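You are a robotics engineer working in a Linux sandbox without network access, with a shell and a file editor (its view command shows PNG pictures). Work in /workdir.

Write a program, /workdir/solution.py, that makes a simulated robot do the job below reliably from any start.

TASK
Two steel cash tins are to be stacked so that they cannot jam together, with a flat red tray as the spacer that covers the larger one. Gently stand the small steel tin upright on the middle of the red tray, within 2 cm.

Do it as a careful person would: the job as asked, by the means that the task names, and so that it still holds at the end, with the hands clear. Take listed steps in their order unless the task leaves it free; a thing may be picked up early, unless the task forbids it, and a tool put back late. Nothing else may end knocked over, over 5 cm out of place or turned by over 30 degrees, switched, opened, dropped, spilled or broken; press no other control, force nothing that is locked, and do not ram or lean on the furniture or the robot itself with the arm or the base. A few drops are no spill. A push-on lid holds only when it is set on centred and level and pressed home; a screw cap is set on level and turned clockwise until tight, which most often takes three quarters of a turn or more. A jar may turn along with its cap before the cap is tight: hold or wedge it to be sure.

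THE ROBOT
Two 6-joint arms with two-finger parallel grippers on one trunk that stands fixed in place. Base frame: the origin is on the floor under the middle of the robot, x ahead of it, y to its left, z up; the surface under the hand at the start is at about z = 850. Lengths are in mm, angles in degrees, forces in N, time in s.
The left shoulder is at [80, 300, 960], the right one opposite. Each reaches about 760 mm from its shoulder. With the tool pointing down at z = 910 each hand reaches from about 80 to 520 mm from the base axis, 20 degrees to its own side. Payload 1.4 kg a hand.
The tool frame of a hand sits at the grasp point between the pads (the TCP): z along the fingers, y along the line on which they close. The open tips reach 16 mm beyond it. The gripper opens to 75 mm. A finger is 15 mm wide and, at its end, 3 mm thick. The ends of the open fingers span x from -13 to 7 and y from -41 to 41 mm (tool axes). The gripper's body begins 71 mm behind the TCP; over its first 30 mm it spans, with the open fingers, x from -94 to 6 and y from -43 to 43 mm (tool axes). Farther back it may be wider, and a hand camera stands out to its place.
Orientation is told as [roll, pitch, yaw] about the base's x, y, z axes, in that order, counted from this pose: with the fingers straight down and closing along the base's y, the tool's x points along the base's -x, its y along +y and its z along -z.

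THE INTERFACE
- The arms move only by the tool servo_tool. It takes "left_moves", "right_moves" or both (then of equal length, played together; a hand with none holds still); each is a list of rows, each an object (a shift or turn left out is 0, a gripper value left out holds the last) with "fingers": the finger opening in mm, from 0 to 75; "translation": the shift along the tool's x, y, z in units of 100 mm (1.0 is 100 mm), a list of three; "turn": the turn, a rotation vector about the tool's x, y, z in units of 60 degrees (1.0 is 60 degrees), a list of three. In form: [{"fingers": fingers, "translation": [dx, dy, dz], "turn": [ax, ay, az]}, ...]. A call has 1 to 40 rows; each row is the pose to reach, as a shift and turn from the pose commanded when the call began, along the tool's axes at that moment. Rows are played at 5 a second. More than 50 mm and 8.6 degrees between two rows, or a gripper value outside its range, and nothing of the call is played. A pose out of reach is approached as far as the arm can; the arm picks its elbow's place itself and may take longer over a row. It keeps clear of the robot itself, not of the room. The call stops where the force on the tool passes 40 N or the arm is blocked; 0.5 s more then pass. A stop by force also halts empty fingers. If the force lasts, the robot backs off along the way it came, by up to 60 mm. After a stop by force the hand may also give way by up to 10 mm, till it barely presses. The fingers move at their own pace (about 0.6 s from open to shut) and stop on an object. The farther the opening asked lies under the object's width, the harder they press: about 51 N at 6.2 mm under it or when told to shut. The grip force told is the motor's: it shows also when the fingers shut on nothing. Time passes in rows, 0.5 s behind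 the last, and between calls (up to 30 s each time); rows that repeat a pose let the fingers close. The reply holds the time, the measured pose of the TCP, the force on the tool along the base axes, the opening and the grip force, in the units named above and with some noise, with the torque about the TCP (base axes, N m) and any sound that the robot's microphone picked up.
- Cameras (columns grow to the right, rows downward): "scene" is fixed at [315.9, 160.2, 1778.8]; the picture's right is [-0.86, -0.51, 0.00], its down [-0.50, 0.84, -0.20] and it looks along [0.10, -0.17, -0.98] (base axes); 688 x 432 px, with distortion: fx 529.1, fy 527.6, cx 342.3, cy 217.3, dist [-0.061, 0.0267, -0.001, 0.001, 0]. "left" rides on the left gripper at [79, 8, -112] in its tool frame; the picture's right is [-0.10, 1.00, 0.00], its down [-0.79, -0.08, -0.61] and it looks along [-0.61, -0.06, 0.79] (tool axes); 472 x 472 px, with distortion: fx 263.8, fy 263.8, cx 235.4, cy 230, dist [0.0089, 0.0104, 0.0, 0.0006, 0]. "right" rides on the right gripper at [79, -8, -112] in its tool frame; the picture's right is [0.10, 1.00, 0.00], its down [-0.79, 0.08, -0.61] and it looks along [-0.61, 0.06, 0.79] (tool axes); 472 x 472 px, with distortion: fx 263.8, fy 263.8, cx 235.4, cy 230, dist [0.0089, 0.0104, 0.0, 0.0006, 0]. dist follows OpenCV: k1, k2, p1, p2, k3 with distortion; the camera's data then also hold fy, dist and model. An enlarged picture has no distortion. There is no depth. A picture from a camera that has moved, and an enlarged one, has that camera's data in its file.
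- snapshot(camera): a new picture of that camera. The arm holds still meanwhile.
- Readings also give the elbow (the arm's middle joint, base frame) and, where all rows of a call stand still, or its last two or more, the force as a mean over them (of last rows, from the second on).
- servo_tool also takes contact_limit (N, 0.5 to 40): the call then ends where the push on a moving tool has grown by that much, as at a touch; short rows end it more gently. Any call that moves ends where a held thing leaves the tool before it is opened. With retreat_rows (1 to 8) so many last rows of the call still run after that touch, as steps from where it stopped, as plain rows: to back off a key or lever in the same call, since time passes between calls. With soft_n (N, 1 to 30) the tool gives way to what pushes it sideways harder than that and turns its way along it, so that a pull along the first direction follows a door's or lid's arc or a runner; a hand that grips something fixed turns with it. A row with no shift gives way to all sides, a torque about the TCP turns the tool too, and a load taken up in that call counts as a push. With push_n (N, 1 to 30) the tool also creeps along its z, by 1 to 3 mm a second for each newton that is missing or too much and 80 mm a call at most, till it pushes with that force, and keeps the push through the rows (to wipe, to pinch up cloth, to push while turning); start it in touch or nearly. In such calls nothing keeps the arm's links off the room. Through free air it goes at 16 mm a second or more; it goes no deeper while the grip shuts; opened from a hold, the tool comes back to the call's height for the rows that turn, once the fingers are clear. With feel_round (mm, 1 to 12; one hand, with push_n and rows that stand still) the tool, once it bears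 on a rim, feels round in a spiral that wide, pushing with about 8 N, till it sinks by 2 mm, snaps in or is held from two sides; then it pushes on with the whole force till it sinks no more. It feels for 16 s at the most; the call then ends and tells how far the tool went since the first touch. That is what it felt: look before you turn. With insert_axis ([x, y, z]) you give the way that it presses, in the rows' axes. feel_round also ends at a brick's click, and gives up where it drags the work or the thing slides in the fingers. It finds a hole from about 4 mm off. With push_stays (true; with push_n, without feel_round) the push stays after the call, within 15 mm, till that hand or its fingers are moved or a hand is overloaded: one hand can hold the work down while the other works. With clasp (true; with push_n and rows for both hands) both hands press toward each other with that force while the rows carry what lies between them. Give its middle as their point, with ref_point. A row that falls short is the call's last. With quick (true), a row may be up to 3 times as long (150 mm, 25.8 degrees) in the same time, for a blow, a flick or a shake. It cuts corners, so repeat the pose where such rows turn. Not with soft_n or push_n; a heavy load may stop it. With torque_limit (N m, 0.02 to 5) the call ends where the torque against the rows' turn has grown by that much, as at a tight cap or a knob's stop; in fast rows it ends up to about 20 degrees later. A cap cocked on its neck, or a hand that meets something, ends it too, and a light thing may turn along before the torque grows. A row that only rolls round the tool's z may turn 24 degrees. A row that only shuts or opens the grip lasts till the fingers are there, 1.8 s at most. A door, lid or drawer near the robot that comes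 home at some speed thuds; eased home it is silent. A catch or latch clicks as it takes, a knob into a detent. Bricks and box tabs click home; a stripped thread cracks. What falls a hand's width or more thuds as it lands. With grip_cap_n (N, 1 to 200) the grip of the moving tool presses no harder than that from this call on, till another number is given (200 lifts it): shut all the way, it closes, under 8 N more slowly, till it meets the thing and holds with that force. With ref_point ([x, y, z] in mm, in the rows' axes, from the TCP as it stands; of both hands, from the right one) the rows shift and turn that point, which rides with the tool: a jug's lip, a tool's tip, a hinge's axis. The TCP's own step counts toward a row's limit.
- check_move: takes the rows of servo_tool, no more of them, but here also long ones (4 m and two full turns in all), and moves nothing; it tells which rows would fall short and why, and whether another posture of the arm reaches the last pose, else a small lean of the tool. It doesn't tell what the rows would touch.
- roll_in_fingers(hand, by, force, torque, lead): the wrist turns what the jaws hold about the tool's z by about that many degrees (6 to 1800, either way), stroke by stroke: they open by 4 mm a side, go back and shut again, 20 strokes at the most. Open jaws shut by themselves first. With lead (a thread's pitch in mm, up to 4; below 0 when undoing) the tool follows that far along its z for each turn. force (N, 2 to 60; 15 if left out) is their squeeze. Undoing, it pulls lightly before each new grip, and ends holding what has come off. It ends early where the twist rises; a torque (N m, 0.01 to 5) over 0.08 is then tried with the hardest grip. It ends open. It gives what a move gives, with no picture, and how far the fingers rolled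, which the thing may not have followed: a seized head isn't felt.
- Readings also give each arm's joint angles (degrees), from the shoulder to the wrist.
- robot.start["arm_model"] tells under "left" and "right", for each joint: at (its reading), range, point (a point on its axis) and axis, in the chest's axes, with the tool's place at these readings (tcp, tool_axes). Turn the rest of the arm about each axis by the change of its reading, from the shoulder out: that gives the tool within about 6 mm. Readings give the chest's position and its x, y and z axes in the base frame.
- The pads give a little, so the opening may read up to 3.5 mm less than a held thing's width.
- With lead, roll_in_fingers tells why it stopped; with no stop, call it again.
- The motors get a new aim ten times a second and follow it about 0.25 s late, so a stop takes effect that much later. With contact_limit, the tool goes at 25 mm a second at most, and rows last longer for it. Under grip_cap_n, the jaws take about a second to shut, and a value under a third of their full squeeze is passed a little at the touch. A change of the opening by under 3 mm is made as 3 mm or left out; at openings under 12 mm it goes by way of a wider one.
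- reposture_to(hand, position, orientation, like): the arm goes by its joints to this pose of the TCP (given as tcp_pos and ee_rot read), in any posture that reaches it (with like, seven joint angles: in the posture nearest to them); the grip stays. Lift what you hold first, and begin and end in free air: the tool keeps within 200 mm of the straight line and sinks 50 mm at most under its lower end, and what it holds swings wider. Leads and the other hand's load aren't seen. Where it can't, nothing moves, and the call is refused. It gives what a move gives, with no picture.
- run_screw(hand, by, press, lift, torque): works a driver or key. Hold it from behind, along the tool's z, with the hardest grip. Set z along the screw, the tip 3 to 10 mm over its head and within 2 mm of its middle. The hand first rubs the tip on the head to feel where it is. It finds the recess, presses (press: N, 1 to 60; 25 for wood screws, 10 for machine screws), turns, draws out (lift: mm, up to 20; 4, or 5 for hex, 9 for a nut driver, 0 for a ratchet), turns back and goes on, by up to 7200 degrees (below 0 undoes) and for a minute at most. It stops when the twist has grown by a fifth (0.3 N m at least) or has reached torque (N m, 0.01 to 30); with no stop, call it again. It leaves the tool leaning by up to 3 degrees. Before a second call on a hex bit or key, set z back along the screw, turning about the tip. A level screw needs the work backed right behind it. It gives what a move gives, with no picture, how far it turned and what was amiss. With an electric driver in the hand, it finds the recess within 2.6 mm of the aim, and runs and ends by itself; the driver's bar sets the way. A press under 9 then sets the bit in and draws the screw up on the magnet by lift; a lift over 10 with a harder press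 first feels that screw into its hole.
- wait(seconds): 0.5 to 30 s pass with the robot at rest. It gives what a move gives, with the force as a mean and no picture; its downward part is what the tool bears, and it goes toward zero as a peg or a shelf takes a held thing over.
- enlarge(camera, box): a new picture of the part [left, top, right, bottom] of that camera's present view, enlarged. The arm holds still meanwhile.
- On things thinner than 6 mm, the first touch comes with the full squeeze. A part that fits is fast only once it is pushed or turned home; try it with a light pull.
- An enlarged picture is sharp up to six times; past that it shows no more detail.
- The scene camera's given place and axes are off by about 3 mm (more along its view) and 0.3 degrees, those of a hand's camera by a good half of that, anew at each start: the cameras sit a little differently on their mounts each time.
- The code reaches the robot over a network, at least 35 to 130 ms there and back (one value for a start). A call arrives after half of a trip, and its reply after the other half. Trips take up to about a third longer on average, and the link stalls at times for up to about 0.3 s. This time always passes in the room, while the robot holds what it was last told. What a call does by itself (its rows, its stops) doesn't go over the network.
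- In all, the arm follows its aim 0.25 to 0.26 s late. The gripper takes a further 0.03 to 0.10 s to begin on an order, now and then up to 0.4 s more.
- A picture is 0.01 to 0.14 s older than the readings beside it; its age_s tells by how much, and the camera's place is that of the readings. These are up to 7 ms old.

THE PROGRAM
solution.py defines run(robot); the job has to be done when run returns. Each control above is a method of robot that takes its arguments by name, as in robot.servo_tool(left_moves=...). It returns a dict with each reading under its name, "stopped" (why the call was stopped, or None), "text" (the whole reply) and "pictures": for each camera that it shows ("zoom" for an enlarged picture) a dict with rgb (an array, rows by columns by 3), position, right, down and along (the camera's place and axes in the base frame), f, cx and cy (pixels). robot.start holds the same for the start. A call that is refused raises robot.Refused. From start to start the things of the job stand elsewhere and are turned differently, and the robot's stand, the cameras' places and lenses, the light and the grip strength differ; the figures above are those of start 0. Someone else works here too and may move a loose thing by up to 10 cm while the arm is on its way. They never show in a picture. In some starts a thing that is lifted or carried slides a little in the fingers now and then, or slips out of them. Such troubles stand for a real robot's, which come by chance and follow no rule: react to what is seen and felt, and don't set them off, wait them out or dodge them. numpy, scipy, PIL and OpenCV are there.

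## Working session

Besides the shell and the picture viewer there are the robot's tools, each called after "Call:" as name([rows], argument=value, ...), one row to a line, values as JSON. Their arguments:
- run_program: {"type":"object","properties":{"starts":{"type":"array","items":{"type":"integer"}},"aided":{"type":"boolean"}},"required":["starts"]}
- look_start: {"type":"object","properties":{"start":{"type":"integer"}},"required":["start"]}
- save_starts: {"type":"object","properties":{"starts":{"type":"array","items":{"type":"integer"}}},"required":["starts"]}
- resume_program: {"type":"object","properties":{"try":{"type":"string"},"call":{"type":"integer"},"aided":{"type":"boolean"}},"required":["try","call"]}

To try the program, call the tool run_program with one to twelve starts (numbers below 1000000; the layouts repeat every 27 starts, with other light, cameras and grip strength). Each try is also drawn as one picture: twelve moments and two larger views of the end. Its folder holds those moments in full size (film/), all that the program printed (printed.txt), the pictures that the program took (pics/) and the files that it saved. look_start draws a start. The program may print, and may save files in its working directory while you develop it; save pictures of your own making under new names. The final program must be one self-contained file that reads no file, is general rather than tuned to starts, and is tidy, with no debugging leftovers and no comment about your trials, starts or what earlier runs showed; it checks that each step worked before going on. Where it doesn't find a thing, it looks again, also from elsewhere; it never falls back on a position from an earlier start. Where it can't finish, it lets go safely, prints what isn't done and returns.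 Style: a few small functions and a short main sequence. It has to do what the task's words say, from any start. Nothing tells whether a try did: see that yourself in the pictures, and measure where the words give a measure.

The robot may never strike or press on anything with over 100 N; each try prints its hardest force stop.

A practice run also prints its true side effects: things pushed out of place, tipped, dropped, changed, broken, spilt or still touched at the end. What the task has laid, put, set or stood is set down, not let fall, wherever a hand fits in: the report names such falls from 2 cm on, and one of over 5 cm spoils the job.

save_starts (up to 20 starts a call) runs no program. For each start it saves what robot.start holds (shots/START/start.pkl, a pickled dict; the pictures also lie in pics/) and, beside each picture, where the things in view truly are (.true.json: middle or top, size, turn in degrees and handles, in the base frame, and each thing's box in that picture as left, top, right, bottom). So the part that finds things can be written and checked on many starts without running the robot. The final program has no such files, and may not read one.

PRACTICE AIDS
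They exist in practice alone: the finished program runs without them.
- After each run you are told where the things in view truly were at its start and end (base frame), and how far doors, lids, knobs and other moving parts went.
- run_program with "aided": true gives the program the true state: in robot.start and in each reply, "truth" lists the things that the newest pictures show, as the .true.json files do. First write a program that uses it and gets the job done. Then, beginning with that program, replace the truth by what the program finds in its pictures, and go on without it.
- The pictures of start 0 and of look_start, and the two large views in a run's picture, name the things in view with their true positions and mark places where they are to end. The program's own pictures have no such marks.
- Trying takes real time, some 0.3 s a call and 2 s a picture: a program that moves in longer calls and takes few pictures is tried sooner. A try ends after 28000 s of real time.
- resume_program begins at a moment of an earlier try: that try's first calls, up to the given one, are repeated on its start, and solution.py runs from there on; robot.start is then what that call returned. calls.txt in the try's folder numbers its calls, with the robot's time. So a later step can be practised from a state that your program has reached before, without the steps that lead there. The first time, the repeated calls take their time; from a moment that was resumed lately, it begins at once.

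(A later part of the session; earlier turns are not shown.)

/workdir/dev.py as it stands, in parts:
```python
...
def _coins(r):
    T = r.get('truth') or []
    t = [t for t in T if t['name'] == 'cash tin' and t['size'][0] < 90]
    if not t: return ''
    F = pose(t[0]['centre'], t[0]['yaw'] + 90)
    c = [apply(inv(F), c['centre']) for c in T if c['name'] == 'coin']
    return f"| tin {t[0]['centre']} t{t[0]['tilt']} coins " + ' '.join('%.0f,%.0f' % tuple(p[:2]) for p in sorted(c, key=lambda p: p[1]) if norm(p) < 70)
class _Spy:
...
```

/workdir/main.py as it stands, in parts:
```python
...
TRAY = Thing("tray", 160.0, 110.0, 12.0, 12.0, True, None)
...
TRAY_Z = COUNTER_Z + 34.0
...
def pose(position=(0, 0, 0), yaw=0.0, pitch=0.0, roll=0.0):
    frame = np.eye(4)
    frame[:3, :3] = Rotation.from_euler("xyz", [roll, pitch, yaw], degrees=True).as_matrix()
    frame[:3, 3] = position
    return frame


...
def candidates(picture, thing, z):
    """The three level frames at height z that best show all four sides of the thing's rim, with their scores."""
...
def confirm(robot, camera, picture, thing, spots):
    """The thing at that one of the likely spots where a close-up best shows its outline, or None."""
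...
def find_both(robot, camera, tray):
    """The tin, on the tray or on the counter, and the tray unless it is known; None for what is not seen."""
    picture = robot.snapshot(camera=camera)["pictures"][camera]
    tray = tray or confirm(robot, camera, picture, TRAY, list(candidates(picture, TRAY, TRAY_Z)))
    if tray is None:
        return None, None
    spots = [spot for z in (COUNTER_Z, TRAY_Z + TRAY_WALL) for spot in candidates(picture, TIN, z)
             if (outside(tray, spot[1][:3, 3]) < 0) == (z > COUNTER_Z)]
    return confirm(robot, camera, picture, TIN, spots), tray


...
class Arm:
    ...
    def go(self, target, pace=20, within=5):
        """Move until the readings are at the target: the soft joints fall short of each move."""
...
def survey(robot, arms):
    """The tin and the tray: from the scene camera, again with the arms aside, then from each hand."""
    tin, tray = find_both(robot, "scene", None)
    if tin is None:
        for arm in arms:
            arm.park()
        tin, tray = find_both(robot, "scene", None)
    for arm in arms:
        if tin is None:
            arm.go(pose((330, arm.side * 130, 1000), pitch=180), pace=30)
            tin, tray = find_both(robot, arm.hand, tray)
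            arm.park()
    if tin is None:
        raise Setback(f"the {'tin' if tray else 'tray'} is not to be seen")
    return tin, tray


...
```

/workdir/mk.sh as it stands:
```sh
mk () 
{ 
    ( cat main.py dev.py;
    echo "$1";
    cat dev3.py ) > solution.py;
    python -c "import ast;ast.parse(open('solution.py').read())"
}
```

View /workdir/pics/a.png

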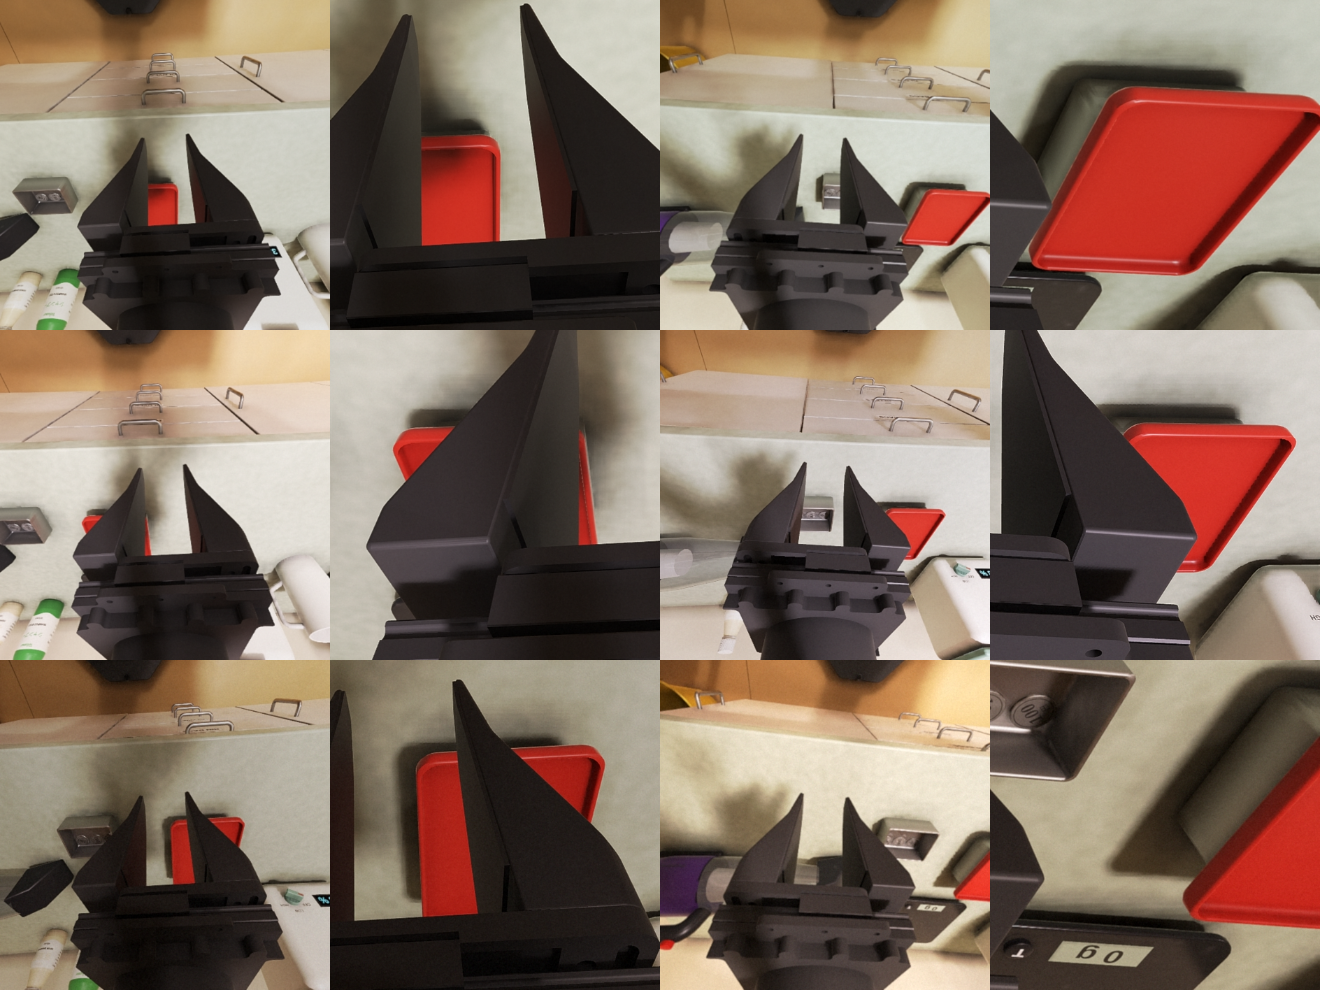

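```bash
cd /workdir && python - <<'EOF'
s=open('main.py').read()
s=s.replace("arm.go(pose((330, arm.side * 130, 1000), pitch=180), pace=30)","arm.go(pose((420, arm.side * 60, 1060), pitch=155), pace=30, within=10)")
s=s.replace('''    """The tin, on the tray or on the counter, and the tray unless it is known; None for what is not seen."""''','''    """The tin, on the tray or on the counter, and the tray, else as known before; None for what is not seen."""''')
s=s.replace("tray = tray or confirm(robot, camera, picture, TRAY, list(candidates(picture, TRAY, TRAY_Z)))","tray = confirm(robot, camera, picture, TRAY, list(candidates(picture, TRAY, TRAY_Z))) or tray")
open('main.py','w').write(s)
EOF
. ./mk.sh && mk "MODE='blind';SALT=0"
```

```text
(no output)
```

Call:
run_program(starts=[0,8,13])

```text
start 0: the program ran to its end; ended at 92 s after 68 calls; force stops 0; side effects: none; picture: runs/027_start0/film.png
truly, at the start (base frame, mm): cash tin middle [510.0, -90.0, 867.0], turned -90.0 degrees; cash tray middle [550.0, 100.0, 890.0], turned 0.0 degrees; coin middle [526.0, -116.0, 855.0], turned -118.0 degrees; coin middle [526.0, -90.0, 855.0], turned 8.0 degrees; hand vacuum middle [620.0, -359.0, 926.0], turned -85.0 degrees; cash tin middle [550.0, 100.0, 867.0], turned -90.0 degrees; coin middle [526.0, -64.0, 855.0], turned -136.0 degrees; humidifier dial middle [665.0, 285.0, 900.0], turned to 0.0 degrees (shut 0.0, open 120.0); dusters drawer middle [530.0, 136.0, 695.0], slid to 0.0 (shut 0.0, open 336.0); filling jug middle [707.0, 492.0, 920.0], turned 110.0 degrees; humidifier middle [770.0, 320.0, 945.0], turned -90.0 degrees; humidifier lid middle [763.0, 320.0, 1048.0], turned to -0.0 degrees (shut 0.0, open 100.0); bin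 bags drawer middle [530.0, 136.0, 515.0], slid to 0.0 (shut 0.0, open 336.0); kitchen scale tare button middle [714.0, -5.0, 869.0], slid to -0.0 (shut 0.0, open 2.0); cleaners cupboard door middle [406.0, -369.0, 448.0], turned to 0.0 degrees (shut 0.0, open 100.0)
truly, at the end (base frame, mm): cash tin middle [555.0, 100.0, 905.0], turned -90.0 degrees; cash tray middle [550.0, 100.0, 890.0], turned 0.0 degrees; hand vacuum middle [620.0, -359.0, 926.0], turned -85.0 degrees; coin middle [571.0, 125.0, 893.0], turned -136.0 degrees; cash tin middle [550.0, 100.0, 867.0], turned -90.0 degrees; coin middle [570.0, 99.0, 893.0], turned 7.0 degrees; humidifier dial middle [665.0, 285.0, 900.0], turned to 0.0 degrees (shut 0.0, open 120.0); coin middle [570.0, 73.0, 893.0], turned -119.0 degrees; dusters drawer middle [530.0, 136.0, 695.0], slid to 0.0 (shut 0.0, open 336.0); filling jug middle [707.0, 492.0, 920.0], turned 110.0 degrees
truly, parts that move: humidifier dial turns from 0 (shut) to 120 (open) degrees: 0 at the start, 0 to 0 on the way, 0 at the end; dusters drawer slides from 0 (shut) to 336 (open) mm: 0 at the start, 0 to 0 on the way, 0 at the end; humidifier lid turns from 0 (shut) to 100 (open) degrees: -0 at the start, -0 to -0 on the way, -0 at the end; bin bags drawer slides from 0 (shut) to 336 (open) mm: 0 at the start, 0 to 0 on the way, 0 at the end; kitchen scale tare button slides from 0 (shut) to 2 (open) mm: -0 at the start, -0 to -0 on the way, -0 at the end; cleaners cupboard door turns from 0 (shut) to 100 (open) degrees: 0 at the start, 0 to 0 on the way, 0 at the end
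HAND left [(array([ 514.8, -104.8,  850. ]), -4), (array([570.6,  89.4, 884. ]), -3)]
Done: the tin stands on the middle of the tray.

start 8: the program ran to its end; ended at 89 s after 66 calls; force stops 0; side effects: none; picture: runs/027_start8/film.png
truly, at the start (base frame, mm): cash tin middle [510.0, -140.0, 867.0], turned -90.0 degrees; cash tray middle [550.0, 50.0, 890.0], turned 0.0 degrees; coin middle [526.0, -166.0, 855.0], turned -118.0 degrees; coin middle [526.0, -140.0, 855.0], turned 8.0 degrees; coin middle [526.0, -114.0, 855.0], turned -136.0 degrees; hand vacuum middle [620.0, -409.0, 926.0], turned -85.0 degrees; humidifier dial middle [665.0, 235.0, 900.0], turned to 0.0 degrees (shut 0.0, open 120.0); cash tin middle [550.0, 50.0, 867.0], turned -90.0 degrees; dusters drawer middle [530.0, 86.0, 695.0], slid to 0.0 (shut 0.0, open 336.0); hand vacuum power button middle [627.0, -489.0, 1002.0], slid to -0.0 (shut 0.0, open 2.0); filling jug middle [707.0, 442.0, 920.0], turned 110.0 degrees; humidifier middle [770.0, 270.0, 945.0], turned -90.0 degrees; kitchen scale tare button middle [714.0, -55.0, 869.0], slid to -0.0 (shut 0.0, open 2.0); humidifier lid middle [763.0, 270.0, 1048.0], turned to -0.0 degrees (shut 0.0, open 100.0); bin bags drawer middle [530.0, 86.0, 515.0], slid to 0.0 (shut 0.0, open 336.0)
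truly, at the end (base frame, mm): cash tin middle [554.0, 51.0, 905.0], turned -90.0 degrees; cash tray middle [550.0, 50.0, 890.0], turned 0.0 degrees; hand vacuum middle [620.0, -409.0, 926.0], turned -85.0 degrees; hand vacuum power button middle [627.0, -489.0, 1002.0], slid to -0.0 (shut 0.0, open 2.0); coin middle [570.0, 76.0, 893.0], turned -136.0 degrees; humidifier dial middle [665.0, 235.0, 900.0], turned to 0.0 degrees (shut 0.0, open 120.0); cash tin middle [550.0, 50.0, 867.0], turned -90.0 degrees; coin middle [570.0, 51.0, 893.0], turned 7.0 degrees; coin middle [570.0, 28.0, 893.0], turned -119.0 degrees; filling jug middle [707.0, 442.0, 920.0], turned 110.0 degrees; dusters drawer middle [530.0, 86.0, 695.0], slid to 0.0 (shut 0.0, open 336.0)
truly, parts that move: humidifier dial turns from 0 (shut) to 120 (open) degrees: 0 at the start, 0 to 0 on the way, 0 at the end; dusters drawer slides from 0 (shut) to 336 (open) mm: 0 at the start, 0 to 0 on the way, 0 at the end; hand vacuum power button slides from 0 (shut) to 2 (open) mm: -0 at the start, -0 to -0 on the way, -0 at the end; kitchen scale tare button slides from 0 (shut) to 2 (open) mm: -0 at the start, -0 to -0 on the way, -0 at the end; humidifier lid turns from 0 (shut) to 100 (open) degrees: -0 at the start, -0 to -0 on the way, -0 at the end; bin bags drawer slides from 0 (shut) to 336 (open) mm: 0 at the start, 0 to 0 on the way, 0 at the end
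HAND left [(array([ 505. , -154.4,  850. ]), -4), (array([561.5,  35.6, 884. ]), -3)]
Done: the tin stands on the middle of the tray.

start 13: the program ran to its end; ended at 85 s after 65 calls; force stops 0; side effects: none; picture: runs/027_start13/film.png
truly, at the start (base frame, mm): cash tin middle [460.0, 10.0, 867.0], turned -90.0 degrees; cash tray middle [500.0, 200.0, 890.0], turned 0.0 degrees; hand vacuum middle [570.0, -259.0, 926.0], turned -85.0 degrees; cash tin middle [500.0, 200.0, 867.0], turned -90.0 degrees; dusters drawer middle [480.0, 236.0, 695.0], slid to 0.0 (shut 0.0, open 336.0); coin middle [476.0, -16.0, 855.0], turned -118.0 degrees; coin middle [476.0, 36.0, 855.0], turned -136.0 degrees; humidifier dial middle [615.0, 385.0, 900.0], turned to 0.0 degrees (shut 0.0, open 120.0); coin middle [476.0, 10.0, 855.0], turned 8.0 degrees; kitchen scale tare button middle [664.0, 95.0, 869.0], slid to -0.0 (shut 0.0, open 2.0); bin bags drawer middle [480.0, 236.0, 515.0], slid to 0.0 (shut 0.0, open 336.0); humidifier middle [720.0, 420.0, 945.0], turned -90.0 degrees; cleaners cupboard door middle [356.0, -269.0, 448.0], turned to 0.0 degrees (shut 0.0, open 100.0); room shampoo bottle middle [830.0, -200.0, 924.0], turned -90.0 degrees
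truly, at the end (base frame, mm): cash tin middle [504.0, 201.0, 905.0], turned -90.0 degrees; cash tray middle [500.0, 200.0, 890.0], turned 0.0 degrees; coin middle [520.0, 226.0, 893.0], turned -136.0 degrees; coin middle [520.0, 202.0, 893.0], turned 8.0 degrees; cash tin middle [500.0, 200.0, 867.0], turned -90.0 degrees; hand vacuum power button middle [577.0, -339.0, 1002.0], slid to -0.0 (shut 0.0, open 2.0); coin middle [520.0, 176.0, 893.0], turned -119.0 degrees; hand vacuum middle [570.0, -259.0, 926.0], turned -85.0 degrees; humidifier dial middle [615.0, 385.0, 900.0], turned to 0.0 degrees (shut 0.0, open 120.0); dusters drawer middle [480.0, 236.0, 695.0], slid to 0.0 (shut 0.0, open 336.0); humidifier lid middle [713.0, 420.0, 1048.0], turned to -0.0 degrees (shut 0.0, open 100.0); humidifier middle [720.0, 420.0, 945.0], turned -90.0 degrees; kitchen scale tare button middle [664.0, 95.0, 869.0], slid to -0.0 (shut 0.0, open 2.0); filling jug middle [657.0, 592.0, 920.0], turned 110.0 degrees
truly, parts that move: dusters drawer slides from 0 (shut) to 336 (open) mm: 0 at the start, 0 to 0 on the way, 0 at the end; humidifier dial turns from 0 (shut) to 120 (open) degrees: 0 at the start, 0 to 0 on the way, 0 at the end; kitchen scale tare button slides from 0 (shut) to 2 (open) mm: -0 at the start, -0 to -0 on the way, -0 at the end; bin bags drawer slides from 0 (shut) to 336 (open) mm: 0 at the start, 0 to 0 on the way, 0 at the end; cleaners cupboard door turns from 0 (shut) to 100 (open) degrees: 0 at the start, 0 to 0 on the way, 0 at the end; humidifier lid turns from 0 (shut) to 100 (open) degrees: -0 at the start, -0 to -0 on the way, -0 at the end; hand vacuum power button slides from 0 (shut) to 2 (open) mm: -0 at the start, -0 to -0 on the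 way, -0 at the end
HAND left [(array([469.4,  -7.3, 850. ]), -2), (array([525.5, 191.9, 884. ]), -1)]
Done: the tin stands on the middle of the tray.
```

```bash
cd /workdir && for s in 0 8 13; do grep -A7 -E "snapshot \{'camera': '(left|right)'" runs/027_start$s/log.txt | grep -E 'snapshot|fit' | head -9 | cut -c1-130; echo; done; python - <<'EOF'
import cv2,glob,numpy as np
t=[]
for s in (0,8,13):
    fs=sorted(glob.glob(f'runs/027_start{s}/pics/*.png'))
    k=[i for i,f in enumerate(fs[:-1]) if 'left' in f.split('/')[-1] and 'zoom' in fs[i+1]][0]
    t+= [cv2.resize(cv2.imread(fs[k]),(400,400))]
cv2.imwrite('pics/a.png',np.hstack(t))
EOF
```

```text
18 snapshot {'camera': 'left'} 
    fit tray 0.73 [555.   88.4 898. ] [ 0.  -0.7 -3. ] moved [ 1.   0.4 14. ]
    fit tin 0.62 [ 513.9 -104.1  851.2] [ 0.1  0.  -3.7] moved [-0.1 -0.1  1.2]
27 snapshot {'camera': 'left'} 
    fit tin 0.70 [ 510.7 -100.7  861.8] [ 0.9 -0.7 -1.2] moved [-4.1  4.1 11.8]
33 snapshot {'camera': 'left'} 
    fit tin 0.72 [506.  -95.2 863.8] [ 0.9 -0.  -0.8] moved [-4.3  6.   2.7]
35 snapshot {'camera': 'left'} 
    fit tin 0.74 [507.5 -95.  863.8] [-0.1 -0.2 -2.3] moved [1.5 0.1 0.1]

18 snapshot {'camera': 'left'} 
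    fit tray 0.80 [550.5  37.1 894.5] [ 0.2 -0.7 -3.5] moved [ 2.5  1.1 10.5]
    fit tin 0.72 [ 499.7 -148.6  857.3] [ 0.3  0.  -3.8] moved [-4.3  7.4  7.3]
27 snapshot {'camera': 'right'} 
    fit tin 0.75 [ 512.5 -147.8  834.8] [-4.2  3.3  0.5] moved [  7.4   6.6 -15.2]
29 snapshot {'camera': 'right'} 
    fit tin 0.84 [ 512.4 -148.   836.7] [-4.6  3.5  0.8] moved [-0.2 -0.5 -0.5]
32 snapshot {'camera': 'right'} 
    fit tin 0.83 [ 514.5 -147.2  839.4] [-4.   2.3  1. ] moved [-0.4 -2.6 -0.5]

18 snapshot {'camera': 'left'} 
    fit tray 0.57 [517.3 187.5 893. ] [ 0.  -0.3 -1.2] moved [-10.7  -2.5   9. ]
    fit tin 0.73 [465.6  -5.6 856.1] [-0.  -0.3 -2.4] moved [-2.4  0.4  6.1]
27 snapshot {'camera': 'left'} 
    fit tin 0.67 [457.5  -4.  864.1] [-1.6 -1.9 -2.7] moved [-11.9   3.3  14.1]
30 snapshot {'camera': 'left'} 
    fit tin 0.71 [454.4   1.6 864.2] [-1.5 -1.8 -2.5] moved [-2.3  4.8  1.5]
33 snapshot {'camera': 'left'} 
    fit tin 0.67 [453.8   1.8 864.9] [-1.3 -1.8 -2.1] moved [-0.6  0.3  0.5]
```

View /workdir/pics/a.png

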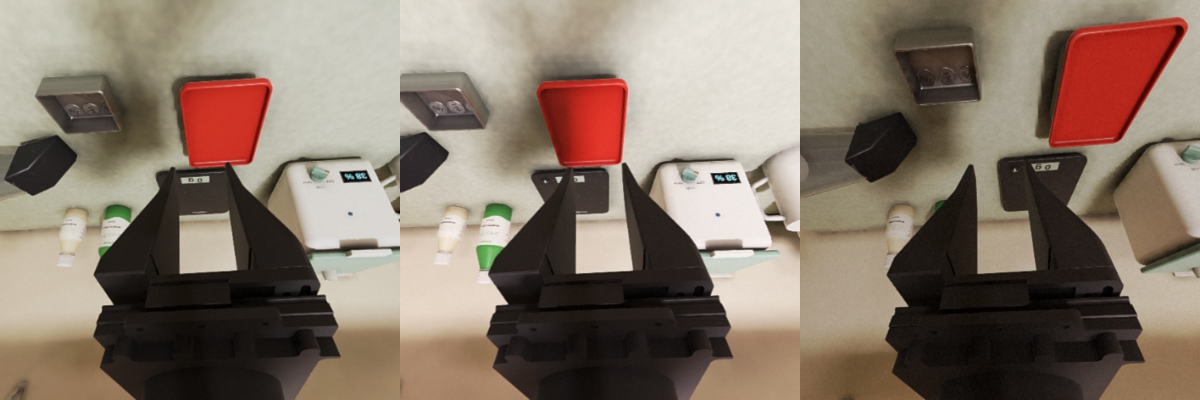

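```bash
cd /workdir && . ./mk.sh && mk "MODE='faketray';SALT=3"
```

```text
(no output)
```

Call:
run_program(starts=[0,8,13,20])

```text
start 0: the program ran to its end; ended at 137 s after 99 calls; force stops 0; side effects: none; picture: runs/028_start0/film.png
truly, at the start (base frame, mm): cash tin middle [510.0, -90.0, 867.0], turned -90.0 degrees; cash tray middle [550.0, 100.0, 890.0], turned 0.0 degrees; coin middle [526.0, -116.0, 855.0], turned -118.0 degrees; coin middle [526.0, -90.0, 855.0], turned 8.0 degrees; hand vacuum middle [620.0, -359.0, 926.0], turned -85.0 degrees; cash tin middle [550.0, 100.0, 867.0], turned -90.0 degrees; coin middle [526.0, -64.0, 855.0], turned -136.0 degrees; humidifier dial middle [665.0, 285.0, 900.0], turned to 0.0 degrees (shut 0.0, open 120.0); dusters drawer middle [530.0, 136.0, 695.0], slid to 0.0 (shut 0.0, open 336.0); filling jug middle [707.0, 492.0, 920.0], turned 110.0 degrees; humidifier middle [770.0, 320.0, 945.0], turned -90.0 degrees; humidifier lid middle [763.0, 320.0, 1048.0], turned to -0.0 degrees (shut 0.0, open 100.0); bin bags drawer middle [530.0, 136.0, 515.0], slid to 0.0 (shut 0.0, open 336.0); kitchen scale tare button middle [714.0, -5.0, 869.0], slid to -0.0 (shut 0.0, open 2.0); cleaners cupboard door middle [406.0, -369.0, 448.0], turned to 0.0 degrees (shut 0.0, open 100.0)
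truly, at the end (base frame, mm): cash tin middle [555.0, 100.0, 905.0], turned -89.0 degrees; cash tray middle [550.0, 100.0, 890.0], turned 0.0 degrees; hand vacuum middle [620.0, -359.0, 926.0], turned -85.0 degrees; coin middle [570.0, 126.0, 893.0], turned -134.0 degrees; coin middle [571.0, 100.0, 893.0], turned 8.0 degrees; humidifier dial middle [665.0, 285.0, 900.0], turned to 0.0 degrees (shut 0.0, open 120.0); coin middle [571.0, 74.0, 893.0], turned -118.0 degrees; dusters drawer middle [530.0, 136.0, 695.0], slid to 0.0 (shut 0.0, open 336.0); kitchen scale tare button middle [714.0, -5.0, 869.0], slid to -0.0 (shut 0.0, open 2.0); filling jug middle [707.0, 492.0, 920.0], turned 110.0 degrees; cleaners cupboard door middle [406.0, -369.0, 448.0], turned to 0.0 degrees (shut 0.0, open 100.0)
truly, parts that move: humidifier dial turns from 0 (shut) to 120 (open) degrees: 0 at the start, 0 to 0 on the way, 0 at the end; dusters drawer slides from 0 (shut) to 336 (open) mm: 0 at the start, 0 to 0 on the way, 0 at the end; humidifier lid turns from 0 (shut) to 100 (open) degrees: -0 at the start, -0 to -0 on the way, -0 at the end; bin bags drawer slides from 0 (shut) to 336 (open) mm: 0 at the start, 0 to 0 on the way, 0 at the end; kitchen scale tare button slides from 0 (shut) to 2 (open) mm: -0 at the start, -0 to -0 on the way, -0 at the end; cleaners cupboard door turns from 0 (shut) to 100 (open) degrees: 0 at the start, 0 to 0 on the way, 0 at the end
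FAKE shift [-53.2  28.8   0. ] yaw 8.894398813023068
Setback: the tray is not where it was expected.
Done: the tin stands on the middle of the tray.

start 8: the program ran to its end; ended at 138 s after 114 calls; force stops 0; side effects: none; picture: runs/028_start8/film.png
truly, at the start (base frame, mm): cash tin middle [510.0, -140.0, 867.0], turned -90.0 degrees; cash tray middle [550.0, 50.0, 890.0], turned 0.0 degrees; coin middle [526.0, -166.0, 855.0], turned -118.0 degrees; coin middle [526.0, -140.0, 855.0], turned 8.0 degrees; coin middle [526.0, -114.0, 855.0], turned -136.0 degrees; hand vacuum middle [620.0, -409.0, 926.0], turned -85.0 degrees; humidifier dial middle [665.0, 235.0, 900.0], turned to 0.0 degrees (shut 0.0, open 120.0); cash tin middle [550.0, 50.0, 867.0], turned -90.0 degrees; dusters drawer middle [530.0, 86.0, 695.0], slid to 0.0 (shut 0.0, open 336.0); hand vacuum power button middle [627.0, -489.0, 1002.0], slid to -0.0 (shut 0.0, open 2.0); filling jug middle [707.0, 442.0, 920.0], turned 110.0 degrees; humidifier middle [770.0, 270.0, 945.0], turned -90.0 degrees; kitchen scale tare button middle [714.0, -55.0, 869.0], slid to -0.0 (shut 0.0, open 2.0); humidifier lid middle [763.0, 270.0, 1048.0], turned to -0.0 degrees (shut 0.0, open 100.0); bin bags drawer middle [530.0, 86.0, 515.0], slid to 0.0 (shut 0.0, open 336.0)
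truly, at the end (base frame, mm): cash tin middle [553.0, 52.0, 905.0], turned -91.0 degrees; cash tray middle [550.0, 51.0, 890.0], turned -1.0 degrees; hand vacuum middle [620.0, -409.0, 926.0], turned -85.0 degrees; hand vacuum power button middle [627.0, -489.0, 1002.0], slid to -0.0 (shut 0.0, open 2.0); coin middle [568.0, 76.0, 893.0], turned -139.0 degrees; humidifier dial middle [665.0, 235.0, 900.0], turned to 0.0 degrees (shut 0.0, open 120.0); cash tin middle [550.0, 50.0, 867.0], turned -90.0 degrees; coin middle [569.0, 51.0, 893.0], turned 6.0 degrees; coin middle [567.0, 25.0, 893.0], turned -121.0 degrees; filling jug middle [707.0, 442.0, 920.0], turned 110.0 degrees; dusters drawer middle [530.0, 86.0, 695.0], slid to 0.0 (shut 0.0, open 336.0)
truly, parts that move: humidifier dial turns from 0 (shut) to 120 (open) degrees: 0 at the start, 0 to 0 on the way, 0 at the end; dusters drawer slides from 0 (shut) to 336 (open) mm: 0 at the start, 0 to 0 on the way, 0 at the end; hand vacuum power button slides from 0 (shut) to 2 (open) mm: -0 at the start, -0 to -0 on the way, -0 at the end; kitchen scale tare button slides from 0 (shut) to 2 (open) mm: -0 at the start, -0 to -0 on the way, -0 at the end; humidifier lid turns from 0 (shut) to 100 (open) degrees: -0 at the start, -0 to -0 on the way, -0 at the end; bin bags drawer slides from 0 (shut) to 336 (open) mm: 0 at the start, 0 to 0 on the way, 0 at the end
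FAKE shift [ 1.3 22.7  0. ] yaw -2.4541386698735046
Done: the tin stands on the middle of the tray.

start 13: the program ran to its end; ended at 133 s after 102 calls; force stops 0; side effects: none; picture: runs/028_start13/film.png
truly, at the start (base frame, mm): cash tin middle [460.0, 10.0, 867.0], turned -90.0 degrees; cash tray middle [500.0, 200.0, 890.0], turned 0.0 degrees; hand vacuum middle [570.0, -259.0, 926.0], turned -85.0 degrees; cash tin middle [500.0, 200.0, 867.0], turned -90.0 degrees; dusters drawer middle [480.0, 236.0, 695.0], slid to 0.0 (shut 0.0, open 336.0); coin middle [476.0, -16.0, 855.0], turned -118.0 degrees; coin middle [476.0, 36.0, 855.0], turned -136.0 degrees; humidifier dial middle [615.0, 385.0, 900.0], turned to 0.0 degrees (shut 0.0, open 120.0); coin middle [476.0, 10.0, 855.0], turned 8.0 degrees; kitchen scale tare button middle [664.0, 95.0, 869.0], slid to -0.0 (shut 0.0, open 2.0); bin bags drawer middle [480.0, 236.0, 515.0], slid to 0.0 (shut 0.0, open 336.0); humidifier middle [720.0, 420.0, 945.0], turned -90.0 degrees; cleaners cupboard door middle [356.0, -269.0, 448.0], turned to 0.0 degrees (shut 0.0, open 100.0); room shampoo bottle middle [830.0, -200.0, 924.0], turned -90.0 degrees
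truly, at the end (base frame, mm): cash tin middle [505.0, 201.0, 905.0], turned -89.0 degrees; cash tray middle [500.0, 200.0, 890.0], turned 0.0 degrees; hand vacuum middle [570.0, -259.0, 926.0], turned -85.0 degrees; coin middle [521.0, 227.0, 893.0], turned -135.0 degrees; coin middle [521.0, 201.0, 893.0], turned 9.0 degrees; cash tin middle [500.0, 200.0, 867.0], turned -90.0 degrees; coin middle [522.0, 175.0, 893.0], turned -117.0 degrees; humidifier dial middle [615.0, 385.0, 900.0], turned to 0.0 degrees (shut 0.0, open 120.0); dusters drawer middle [480.0, 236.0, 695.0], slid to 0.0 (shut 0.0, open 336.0); humidifier lid middle [713.0, 420.0, 1048.0], turned to -0.0 degrees (shut 0.0, open 100.0); humidifier middle [720.0, 420.0, 945.0], turned -90.0 degrees; kitchen scale tare button middle [664.0, 95.0, 869.0], slid to -0.0 (shut 0.0, open 2.0); cleaners cupboard door middle [356.0, -269.0, 448.0], turned to 0.0 degrees (shut 0.0, open 100.0); room shampoo bottle middle [830.0, -200.0, 924.0], turned -90.0 degrees; filling jug middle [657.0, 592.0, 920.0], turned 110.0 degrees
truly, parts that move: dusters drawer slides from 0 (shut) to 336 (open) mm: 0 at the start, 0 to 0 on the way, 0 at the end; humidifier dial turns from 0 (shut) to 120 (open) degrees: 0 at the start, 0 to 0 on the way, 0 at the end; kitchen scale tare button slides from 0 (shut) to 2 (open) mm: -0 at the start, -0 to -0 on the way, -0 at the end; bin bags drawer slides from 0 (shut) to 336 (open) mm: 0 at the start, 0 to 0 on the way, 0 at the end; cleaners cupboard door turns from 0 (shut) to 100 (open) degrees: 0 at the start, 0 to 0 on the way, 0 at the end; humidifier lid turns from 0 (shut) to 100 (open) degrees: -0 at the start, -0 to -0 on the way, -0 at the end
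FAKE shift [-46.1  -0.    0. ] yaw -5.9579012083922365
Setback: the tray is not where it was expected.
Done: the tin stands on the middle of the tray.

start 20: the program ran to its end; ended at 134 s after 99 calls; force stops 0; side effects: none; picture: runs/028_start20/film.png
truly, at the start (base frame, mm): cash tin middle [460.0, -40.0, 867.0], turned -90.0 degrees; cash tray middle [500.0, 150.0, 890.0], turned 0.0 degrees; hand vacuum middle [570.0, -309.0, 926.0], turned -85.0 degrees; cash tin middle [500.0, 150.0, 867.0], turned -90.0 degrees; humidifier dial middle [615.0, 335.0, 900.0], turned to 0.0 degrees (shut 0.0, open 120.0); hand vacuum power button middle [577.0, -389.0, 1002.0], slid to -0.0 (shut 0.0, open 2.0); dusters drawer middle [480.0, 186.0, 695.0], slid to 0.0 (shut 0.0, open 336.0); coin middle [476.0, -66.0, 855.0], turned -118.0 degrees; coin middle [476.0, -40.0, 855.0], turned 8.0 degrees; coin middle [476.0, -14.0, 855.0], turned -136.0 degrees; humidifier middle [720.0, 370.0, 945.0], turned -90.0 degrees; filling jug middle [657.0, 542.0, 920.0], turned 110.0 degrees; humidifier lid middle [713.0, 370.0, 1048.0], turned to -0.0 degrees (shut 0.0, open 100.0); kitchen scale tare button middle [664.0, 45.0, 869.0], slid to -0.0 (shut 0.0, open 2.0); bin bags drawer middle [480.0, 186.0, 515.0], slid to 0.0 (shut 0.0, open 336.0); kitchen scale middle [750.0, 100.0, 859.0], turned -90.0 degrees
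truly, at the end (base frame, mm): cash tin middle [502.0, 151.0, 905.0], turned -90.0 degrees; cash tray middle [500.0, 150.0, 890.0], turned 0.0 degrees; hand vacuum middle [570.0, -309.0, 926.0], turned -85.0 degrees; hand vacuum power button middle [577.0, -389.0, 1002.0], slid to -0.0 (shut 0.0, open 2.0); coin middle [518.0, 176.0, 893.0], turned -136.0 degrees; coin middle [518.0, 150.0, 893.0], turned 8.0 degrees; cash tin middle [500.0, 150.0, 867.0], turned -90.0 degrees; coin middle [518.0, 124.0, 893.0], turned -118.0 degrees; humidifier dial middle [615.0, 335.0, 900.0], turned to 0.0 degrees (shut 0.0, open 120.0); dusters drawer middle [480.0, 186.0, 695.0], slid to 0.0 (shut 0.0, open 336.0); humidifier lid middle [713.0, 370.0, 1048.0], turned to -0.0 degrees (shut 0.0, open 100.0); filling jug middle [657.0, 542.0, 920.0], turned 110.0 degrees; humidifier middle [720.0, 370.0, 945.0], turned -90.0 degrees; room shampoo bottle middle [830.0, -250.0, 924.0], turned -90.0 degrees; kitchen scale tare button middle [664.0, 45.0, 869.0], slid to -0.0 (shut 0.0, open 2.0); cleaners cupboard door middle [356.0, -319.0, 448.0], turned to 0.0 degrees (shut 0.0, open 100.0)
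truly, parts that move: humidifier dial turns from 0 (shut) to 120 (open) degrees: 0 at the start, 0 to 0 on the way, 0 at the end; hand vacuum power button slides from 0 (shut) to 2 (open) mm: -0 at the start, -0 to -0 on the way, -0 at the end; dusters drawer slides from 0 (shut) to 336 (open) mm: 0 at the start, 0 to 0 on the way, 0 at the end; humidifier lid turns from 0 (shut) to 100 (open) degrees: -0 at the start, -0 to -0 on the way, -0 at the end; kitchen scale tare button slides from 0 (shut) to 2 (open) mm: -0 at the start, -0 to -0 on the way, -0 at the end; bin bags drawer slides from 0 (shut) to 336 (open) mm: 0 at the start, 0 to 0 on the way, 0 at the end; cleaners cupboard door turns from 0 (shut) to 100 (open) degrees: 0 at the start, 0 to 0 on the way, 0 at the end
FAKE shift [-67.8  68.3   0. ] yaw 3.5638559608314075
Setback: the tray is not where it was expected.
Done: the tin stands on the middle of the tray.
```

```bash
cd /workdir && python - <<'EOF'
d=open('dev.py').read()
d=d.replace('''    return f"| tin {t[0]['centre']} t{t[0]['tilt']} coins "''','''    y = [f"{t['centre']} y{t['yaw']}" for t in T if t['name'] == 'cash tray']
    return f"| tray {y and y[0]} tin {t[0]['centre']} t{t[0]['tilt']} coins "''')
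open('dev.py','w').write(d)
EOF
. ./mk.sh && mk "MODE='faketray';SALT=3"
```

```text
(no output)
```

Call:
run_program(starts=[8], aided=true)

```text
start 8: the program ran to its end; ended at 128 s after 106 calls; force stops 0; side effects: none; picture: runs/029_start8/film.png
truly, at the start (base frame, mm): cash tin middle [510.0, -140.0, 867.0], turned -90.0 degrees; cash tray middle [550.0, 50.0, 890.0], turned 0.0 degrees; coin middle [526.0, -166.0, 855.0], turned -118.0 degrees; coin middle [526.0, -140.0, 855.0], turned 8.0 degrees; coin middle [526.0, -114.0, 855.0], turned -136.0 degrees; hand vacuum middle [620.0, -409.0, 926.0], turned -85.0 degrees; humidifier dial middle [665.0, 235.0, 900.0], turned to 0.0 degrees (shut 0.0, open 120.0); cash tin middle [550.0, 50.0, 867.0], turned -90.0 degrees; dusters drawer middle [530.0, 86.0, 695.0], slid to 0.0 (shut 0.0, open 336.0); hand vacuum power button middle [627.0, -489.0, 1002.0], slid to -0.0 (shut 0.0, open 2.0); filling jug middle [707.0, 442.0, 920.0], turned 110.0 degrees; humidifier middle [770.0, 270.0, 945.0], turned -90.0 degrees; kitchen scale tare button middle [714.0, -55.0, 869.0], slid to -0.0 (shut 0.0, open 2.0); humidifier lid middle [763.0, 270.0, 1048.0], turned to -0.0 degrees (shut 0.0, open 100.0); bin bags drawer middle [530.0, 86.0, 515.0], slid to 0.0 (shut 0.0, open 336.0)
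truly, at the end (base frame, mm): cash tin middle [552.0, 49.0, 905.0], turned -90.0 degrees; cash tray middle [550.0, 50.0, 890.0], turned 0.0 degrees; hand vacuum middle [620.0, -409.0, 926.0], turned -85.0 degrees; hand vacuum power button middle [627.0, -489.0, 1002.0], slid to -0.0 (shut 0.0, open 2.0); coin middle [568.0, 75.0, 893.0], turned -137.0 degrees; humidifier dial middle [665.0, 235.0, 900.0], turned to 0.0 degrees (shut 0.0, open 120.0); cash tin middle [550.0, 50.0, 867.0], turned -90.0 degrees; coin middle [568.0, 48.0, 893.0], turned 6.0 degrees; coin middle [568.0, 23.0, 893.0], turned -120.0 degrees; filling jug middle [707.0, 442.0, 920.0], turned 110.0 degrees; dusters drawer middle [530.0, 86.0, 695.0], slid to 0.0 (shut 0.0, open 336.0)
truly, parts that move: humidifier dial turns from 0 (shut) to 120 (open) degrees: 0 at the start, 0 to 0 on the way, 0 at the end; dusters drawer slides from 0 (shut) to 336 (open) mm: 0 at the start, 0 to 0 on the way, 0 at the end; hand vacuum power button slides from 0 (shut) to 2 (open) mm: -0 at the start, -0 to -0 on the way, -0 at the end; kitchen scale tare button slides from 0 (shut) to 2 (open) mm: -0 at the start, -0 to -0 on the way, -0 at the end; humidifier lid turns from 0 (shut) to 100 (open) degrees: -0 at the start, -0 to -0 on the way, -0 at the end; bin bags drawer slides from 0 (shut) to 336 (open) mm: 0 at the start, 0 to 0 on the way, 0 at the end
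FAKE shift [ 1.3 22.7  0. ] yaw -2.4541386698735046
Done: the tin stands on the middle of the tray.
```

```bash
cd /workdir && grep -E 'PRINT|check' runs/029_start8/log.txt | cut -c1-100; grep -B9 -A6 'fingers<let_go<put' runs/029_start8/log.txt | cut -c1-230
```

```text
PRINT FAKE shift [ 1.3 22.7  0. ] yaw -2.4541386698735046
4 check right hand would fall short: row 4 (row 4: the arm can't take that pose from this posture; s
5 check left hand would fall short: row 2 (row 2: the arm can't take that pose from this posture; sh
6 check right hand would fall short: row 3, 4 (row 3: the arm can't take that pose from this posture
7 check left hand would fall short: row 1, 2, 3 (row 1: the arm can't take that pose from this postu
9 check every row is in reach
10 check every row is in reach
58 check every row is in reach
PRINT Done: the tin stands on the middle of the tray.
    resting [546.7  88.6 921. ]
90 move<lower<lower<put_on_tray l n 4 d 7 r 1.0 [549.9, 86.6, 938.9] [1.5, -46.4, -3.4] F [-2  1  0] w 2.1 t 108.8 e 84.1  | tray [550.0, 50.0, 890.0] y0.0 tin [552.0, 48.0, 923.0] t1 coins 16,-26 16,-1 17,25
91 move<lower<lower<put_on_tray l n 4 d 7 r 0.7 [546.9, 89.1, 931.9] [2.2, -45.8, -3.8] F [ 0 -1  1] w 2.1 t 110.2 e 85.4  | tray [550.0, 50.0, 890.0] y0.0 tin [549.0, 51.0, 915.0] t0 coins 16,-26 16,-1 16,25
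92 move<lower<lower<put_on_tray l n 3 d 4 r 0.1 [546.9, 88.9, 929.6] [2.1, -45.9, -3.7] F [1 0 2] w 2.1 t 111.3 e 85.9  | tray [550.0, 50.0, 890.0] y0.0 tin [549.0, 51.0, 913.0] t0 coins 16,-26 16,-1 16,25
93 move<lower<lower<put_on_tray l n 3 d 3 r 0.1 [547.1, 88.5, 927.3] [2.1, -46.0, -3.7] F [ 0 -1  1] w 2.1 t 112.5 e 86.2  | tray [550.0, 50.0, 890.0] y0.0 tin [550.0, 51.0, 911.0] t0 coins 16,-26 16,-1 16,25
94 move<lower<lower<put_on_tray l n 3 d 3 r 0.2 [546.4, 88.9, 922.9] [2.2, -45.8, -3.8] F [-1  0  0] w 2.1 t 113.6 e 87.0  | tray [550.0, 50.0, 890.0] y0.0 tin [549.0, 51.0, 906.0] t0 coins 16,-26 16,-1 16,25
95 move<lower<lower<put_on_tray l n 2 d 3 r 0.0 [546.6, 89.3, 921.4] [2.2, -45.7, -3.8] F [0 1 1] w 2.1 t 114.6 e 87.0  | tray [550.0, 50.0, 890.0] y0.0 tin [549.0, 51.0, 905.0] t0 coins 16,-26 16,-1 16,25
96 move<lower<lower<put_on_tray l n 2 d 3 r 0.0 [547.8, 88.6, 921.4] [2.0, -46.1, -3.7] F [0 0 2] w 2.1 t 115.5 e 87.1  | tray [550.0, 50.0, 890.0] y0.0 tin [550.0, 50.0, 905.0] t0 coins 16,-26 16,-1 16,26
97 move<lower<lower<put_on_tray l n 2 d 3 r 0.0 [549.4, 87.6, 921.6] [1.7, -46.6, -3.4] F [ 1 -1  3] w 2.1 t 116.5 e 87.3  | tray [550.0, 50.0, 890.0] y0.0 tin [552.0, 49.0, 906.0] t1 coins 16,-26 16,0 16,26
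98 fingers<let_go<put_on_tray l n 2 d 0 r 0.0 [549.2, 87.5, 919.2] [1.8, -46.5, -3.5] F [0 0 1] w 14.1 t 117.6 e 87.5  | tray [550.0, 50.0, 890.0] y0.0 tin [552.0, 49.0, 905.0] t0 coins 16,-26 16,-1 16,26
99 move<lift_off<park<clear l n 3 d 11 r 0.0 [546.4, 88.9, 918.7] [2.3, -45.7, -3.9] F [-1  2 -1] w 14.1 t 118.8 e 87.2  | tray [550.0, 50.0, 890.0] y0.0 tin [552.0, 49.0, 905.0] t0 coins 16,-26 16,-1 16,26
100 move<lift_off<park<clear l n 3 d 12 r 0.9 [549.8, 87.5, 927.5] [2.2, -46.2, -3.9] F [-2  0 -2] w 14.1 t 120.0 e 85.5  | tray [550.0, 50.0, 890.0] y0.0 tin [552.0, 49.0, 905.0] t0 coins 16,-26 16,-1 16,26
101 fingers<park<clear l n 1 d 0 r 0.0 [550.8, 87.2, 930.4] [2.2, -46.3, -3.7] F [-2  1 -1] w 32.1 t 121.1 e 84.9  | tray [550.0, 50.0, 890.0] y0.0 tin [552.0, 49.0, 905.0] t0 coins 16,-26 16,-1 16,26
102 move<go<rise_to<park<clear l n 5 d 52 r 0.0 [527.3, 88.6, 973.8] [2.1, -46.4, -3.9] F [ 3 -2  0] w 32.1 t 122.7 e 84.6  | tray [550.0, 50.0, 890.0] y0.0 tin [552.0, 49.0, 905.0] t0 coins 16,-26 16,-1 16,26
    go left [-3.3 -1.4  1.2] [-0.2  0.1 -0.1]
103 move<go<park<clear l n 12 d 326 r 2.4 [307.5, 327.9, 1005.3] [2.3, -47.3, -1.1] F [ 3 -2  0] w 32.1 t 125.7 e 134.7  | tray [550.0, 50.0, 890.0] y0.0 tin [552.0, 49.0, 905.0] t0 coins 16,-26 16,-1 16,26
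```

```bash
cd /workdir && grep -B16 -A5 'fingers<let_go<put' runs/028_start8/log.txt | cut -c1-150; grep 'tcp in tin' runs/028_start8/log.txt; echo; grep -B12 -A5 'fingers<let_go<put' runs/023_start8/log.txt | cut -c1-150;  grep 'tcp in tin' runs/023_start8/log.txt
```

```text
    fit tray 0.88 [551.1  47.3 891.8] [ 1.2 -0.6 -3.6] moved [ 0.3 -0.  -0.4]
95 move<go<line_up<line_up<put_on_tra l n 6 d 50 r 1.9 [550.6, 86.6, 947.9] [0.5, -46.6, -3.9] F [-5  2 -1] w 2.1 t 114.1 e 83.5  
96 move<go<line_up<line_up<put_on_tra l n 2 d 9 r 0.9 [554.8, 86.5, 941.3] [0.7, -46.2, -4.4] F [-4  2 -2] w 2.1 t 115.0 e 82.7  
    go left [-0.9  0.9 -1.3] [-0.4  0.3  0. ]
97 snapshot {'camera': 'left'} 
    fit tin 0.77 [548.6  45.3 914.4] [ 0.7 -0.8 -4. ] moved [ 0.2 -0.1 -0.5]
    fit tray 0.86 [551.1  49.4 890.9] [ 2.2 -0.7 -3.4] moved [ 0.3  2.6 -0.5]
    resting [553.5  89.2 922.7]
98 move<lower<lower<put_on_tray l n 4 d 7 r 1.6 [556.7, 87.9, 939.2] [1.8, -46.4, -4.9] F [-3  1 -1] w 2.1 t 117.8 e 82.6  
99 move<lower<lower<put_on_tray l n 4 d 6 r 0.8 [554.5, 90.8, 932.8] [3.5, -46.2, -5.7] F [-1  0  1] w 2.1 t 119.2 e 83.8  
100 move<lower<lower<put_on_tray l n 3 d 4 r 0.5 [553.7, 90.9, 929.3] [3.4, -46.1, -5.7] F [1 1 1] w 2.1 t 120.3 e 84.6  
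101 move<lower<lower<put_on_tray l n 3 d 3 r 0.4 [553.9, 89.9, 927.6] [2.9, -46.4, -5.3] F [1 0 1] w 2.1 t 121.5 e 85.1  
102 move<lower<lower<put_on_tray l n 3 d 3 r 0.3 [553.6, 89.1, 925.9] [2.6, -46.2, -5.4] F [1 0 1] w 2.1 t 122.6 e 85.4  
103 move<lower<lower<put_on_tray l n 3 d 3 r 0.3 [553.1, 88.7, 923.1] [2.7, -46.0, -5.4] F [-2  1  1] w 2.1 t 123.8 e 85.5  
104 move<lower<lower<put_on_tray l n 3 d 3 r 0.0 [554.3, 88.2, 922.5] [2.5, -46.3, -5.3] F [-1  0  1] w 2.1 t 124.9 e 85.6  
105 move<lower<lower<put_on_tray l n 2 d 3 r 0.0 [555.5, 87.5, 922.3] [2.3, -46.7, -5.1] F [1 0 2] w 2.1 t 125.9 e 85.8  
106 fingers<let_go<put_on_tray l n 2 d 0 r 0.0 [555.9, 87.5, 922.3] [2.2, -46.8, -5.0] F [0 0 2] w 14.1 t 127.0 e 85.9  
107 move<lift_off<park<clear l n 3 d 11 r 0.0 [553.1, 88.6, 921.6] [2.6, -46.0, -5.3] F [-3  2  0] w 14.1 t 128.2 e 85.7  
108 move<lift_off<park<clear l n 4 d 12 r 0.8 [556.9, 86.8, 931.6] [2.4, -46.6, -5.1] F [-1  0 -2] w 14.1 t 129.6 e 83.7  
109 fingers<park<clear l n 1 d 0 r 0.0 [556.9, 86.7, 931.7] [2.4, -46.6, -5.1] F [ 0  0 -1] w 32.1 t 130.8 e 83.7  
110 move<go<rise_to<park<clear l n 5 d 50 r 0.0 [533.6, 85.7, 972.6] [1.9, -46.6, -4.9] F [ 3 -2  0] w 32.1 t 132.3 e 83.4  
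    go left [-2.7  1.   2.4] [-0.4 -0.   0.1]
    tcp in tin [ 5.3 35.8 28.2]

    go left [ 0.4 -0.3 -0.6] [-0.1  0.2  0. ]
77 snapshot {'camera': 'left'} 
    fit tin 0.74 [547.5  46.9 914.6] [ 1.7 -1.4 -2.7] moved [0.2 0.1 0.4]
    fit tray 0.89 [550.1  49.3 891.1] [ 2.4 -0.9 -3. ] moved [-1.   2.2 -0.6]
    resting [551.   88.9 924. ]
78 move<lower<lower<put_on_tray l n 4 d 6 r 0.9 [553.3, 88.6, 941.3] [2.1, -46.2, -4.7] F [-3  1  0] w 2.1 t 100.5 e 82.7  
79 move<lower<lower<put_on_tray l n 4 d 6 r 0.5 [553.7, 87.3, 938.0] [2.3, -46.2, -4.8] F [-2  1  0] w 2.1 t 101.8 e 82.9  
80 move<lower<lower<put_on_tray l n 3 d 6 r 0.5 [551.1, 88.7, 932.1] [2.6, -45.6, -5.0] F [0 0 0] w 2.1 t 103.0 e 84.0  
81 move<lower<lower<put_on_tray l n 3 d 3 r 0.3 [550.6, 89.4, 929.8] [2.7, -45.5, -5.0] F [ 0 -1  1] w 2.1 t 104.1 e 84.5  
82 move<lower<lower<put_on_tray l n 3 d 3 r 0.4 [550.8, 89.4, 925.0] [2.4, -45.9, -4.7] F [0 0 1] w 2.1 t 105.3 e 85.8  
83 move<lower<lower<put_on_tray l n 2 d 3 r 0.0 [551.3, 89.1, 924.3] [2.3, -46.2, -4.6] F [ 0 -1  2] w 2.1 t 106.2 e 86.0  
84 move<lower<lower<put_on_tray l n 2 d 3 r 0.0 [553.0, 87.9, 924.1] [1.9, -46.7, -4.3] F [ 2 -1  2] w 2.1 t 107.2 e 86.4  
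85 fingers<let_go<put_on_tray l n 2 d 0 r 0.0 [553.1, 88.1, 924.0] [1.8, -46.7, -4.1] F [-2  1  0] w 14.1 t 108.4 e 86.4  
86 move<lift_off<park<clear l n 3 d 11 r 0.0 [551.5, 89.1, 926.7] [2.1, -46.1, -4.3] F [-2  2 -2] w 14.1 t 109.5 e 85.5  
87 move<lift_off<park<clear l n 3 d 9 r 0.6 [553.8, 88.0, 934.0] [2.0, -46.4, -4.0] F [-1  0 -2] w 14.1 t 110.7 e 84.0  
88 fingers<park<clear l n 1 d 0 r 0.0 [554.0, 88.3, 934.2] [1.8, -46.5, -3.7] F [ 2 -2  0] w 32.1 t 111.8 e 84.0  
89 move<go<rise_to<park<clear l n 5 d 48 r 0.0 [532.3, 88.1, 973.7] [1.7, -46.7, -3.8] F [ 4 -2  1] w 32.1 t 113.4 e 83.7  
    go left [-2.8  0.2  1.3] [-0.2  0.2 -0.1]
    tcp in tin [ 3.  35.9 29.6]
```

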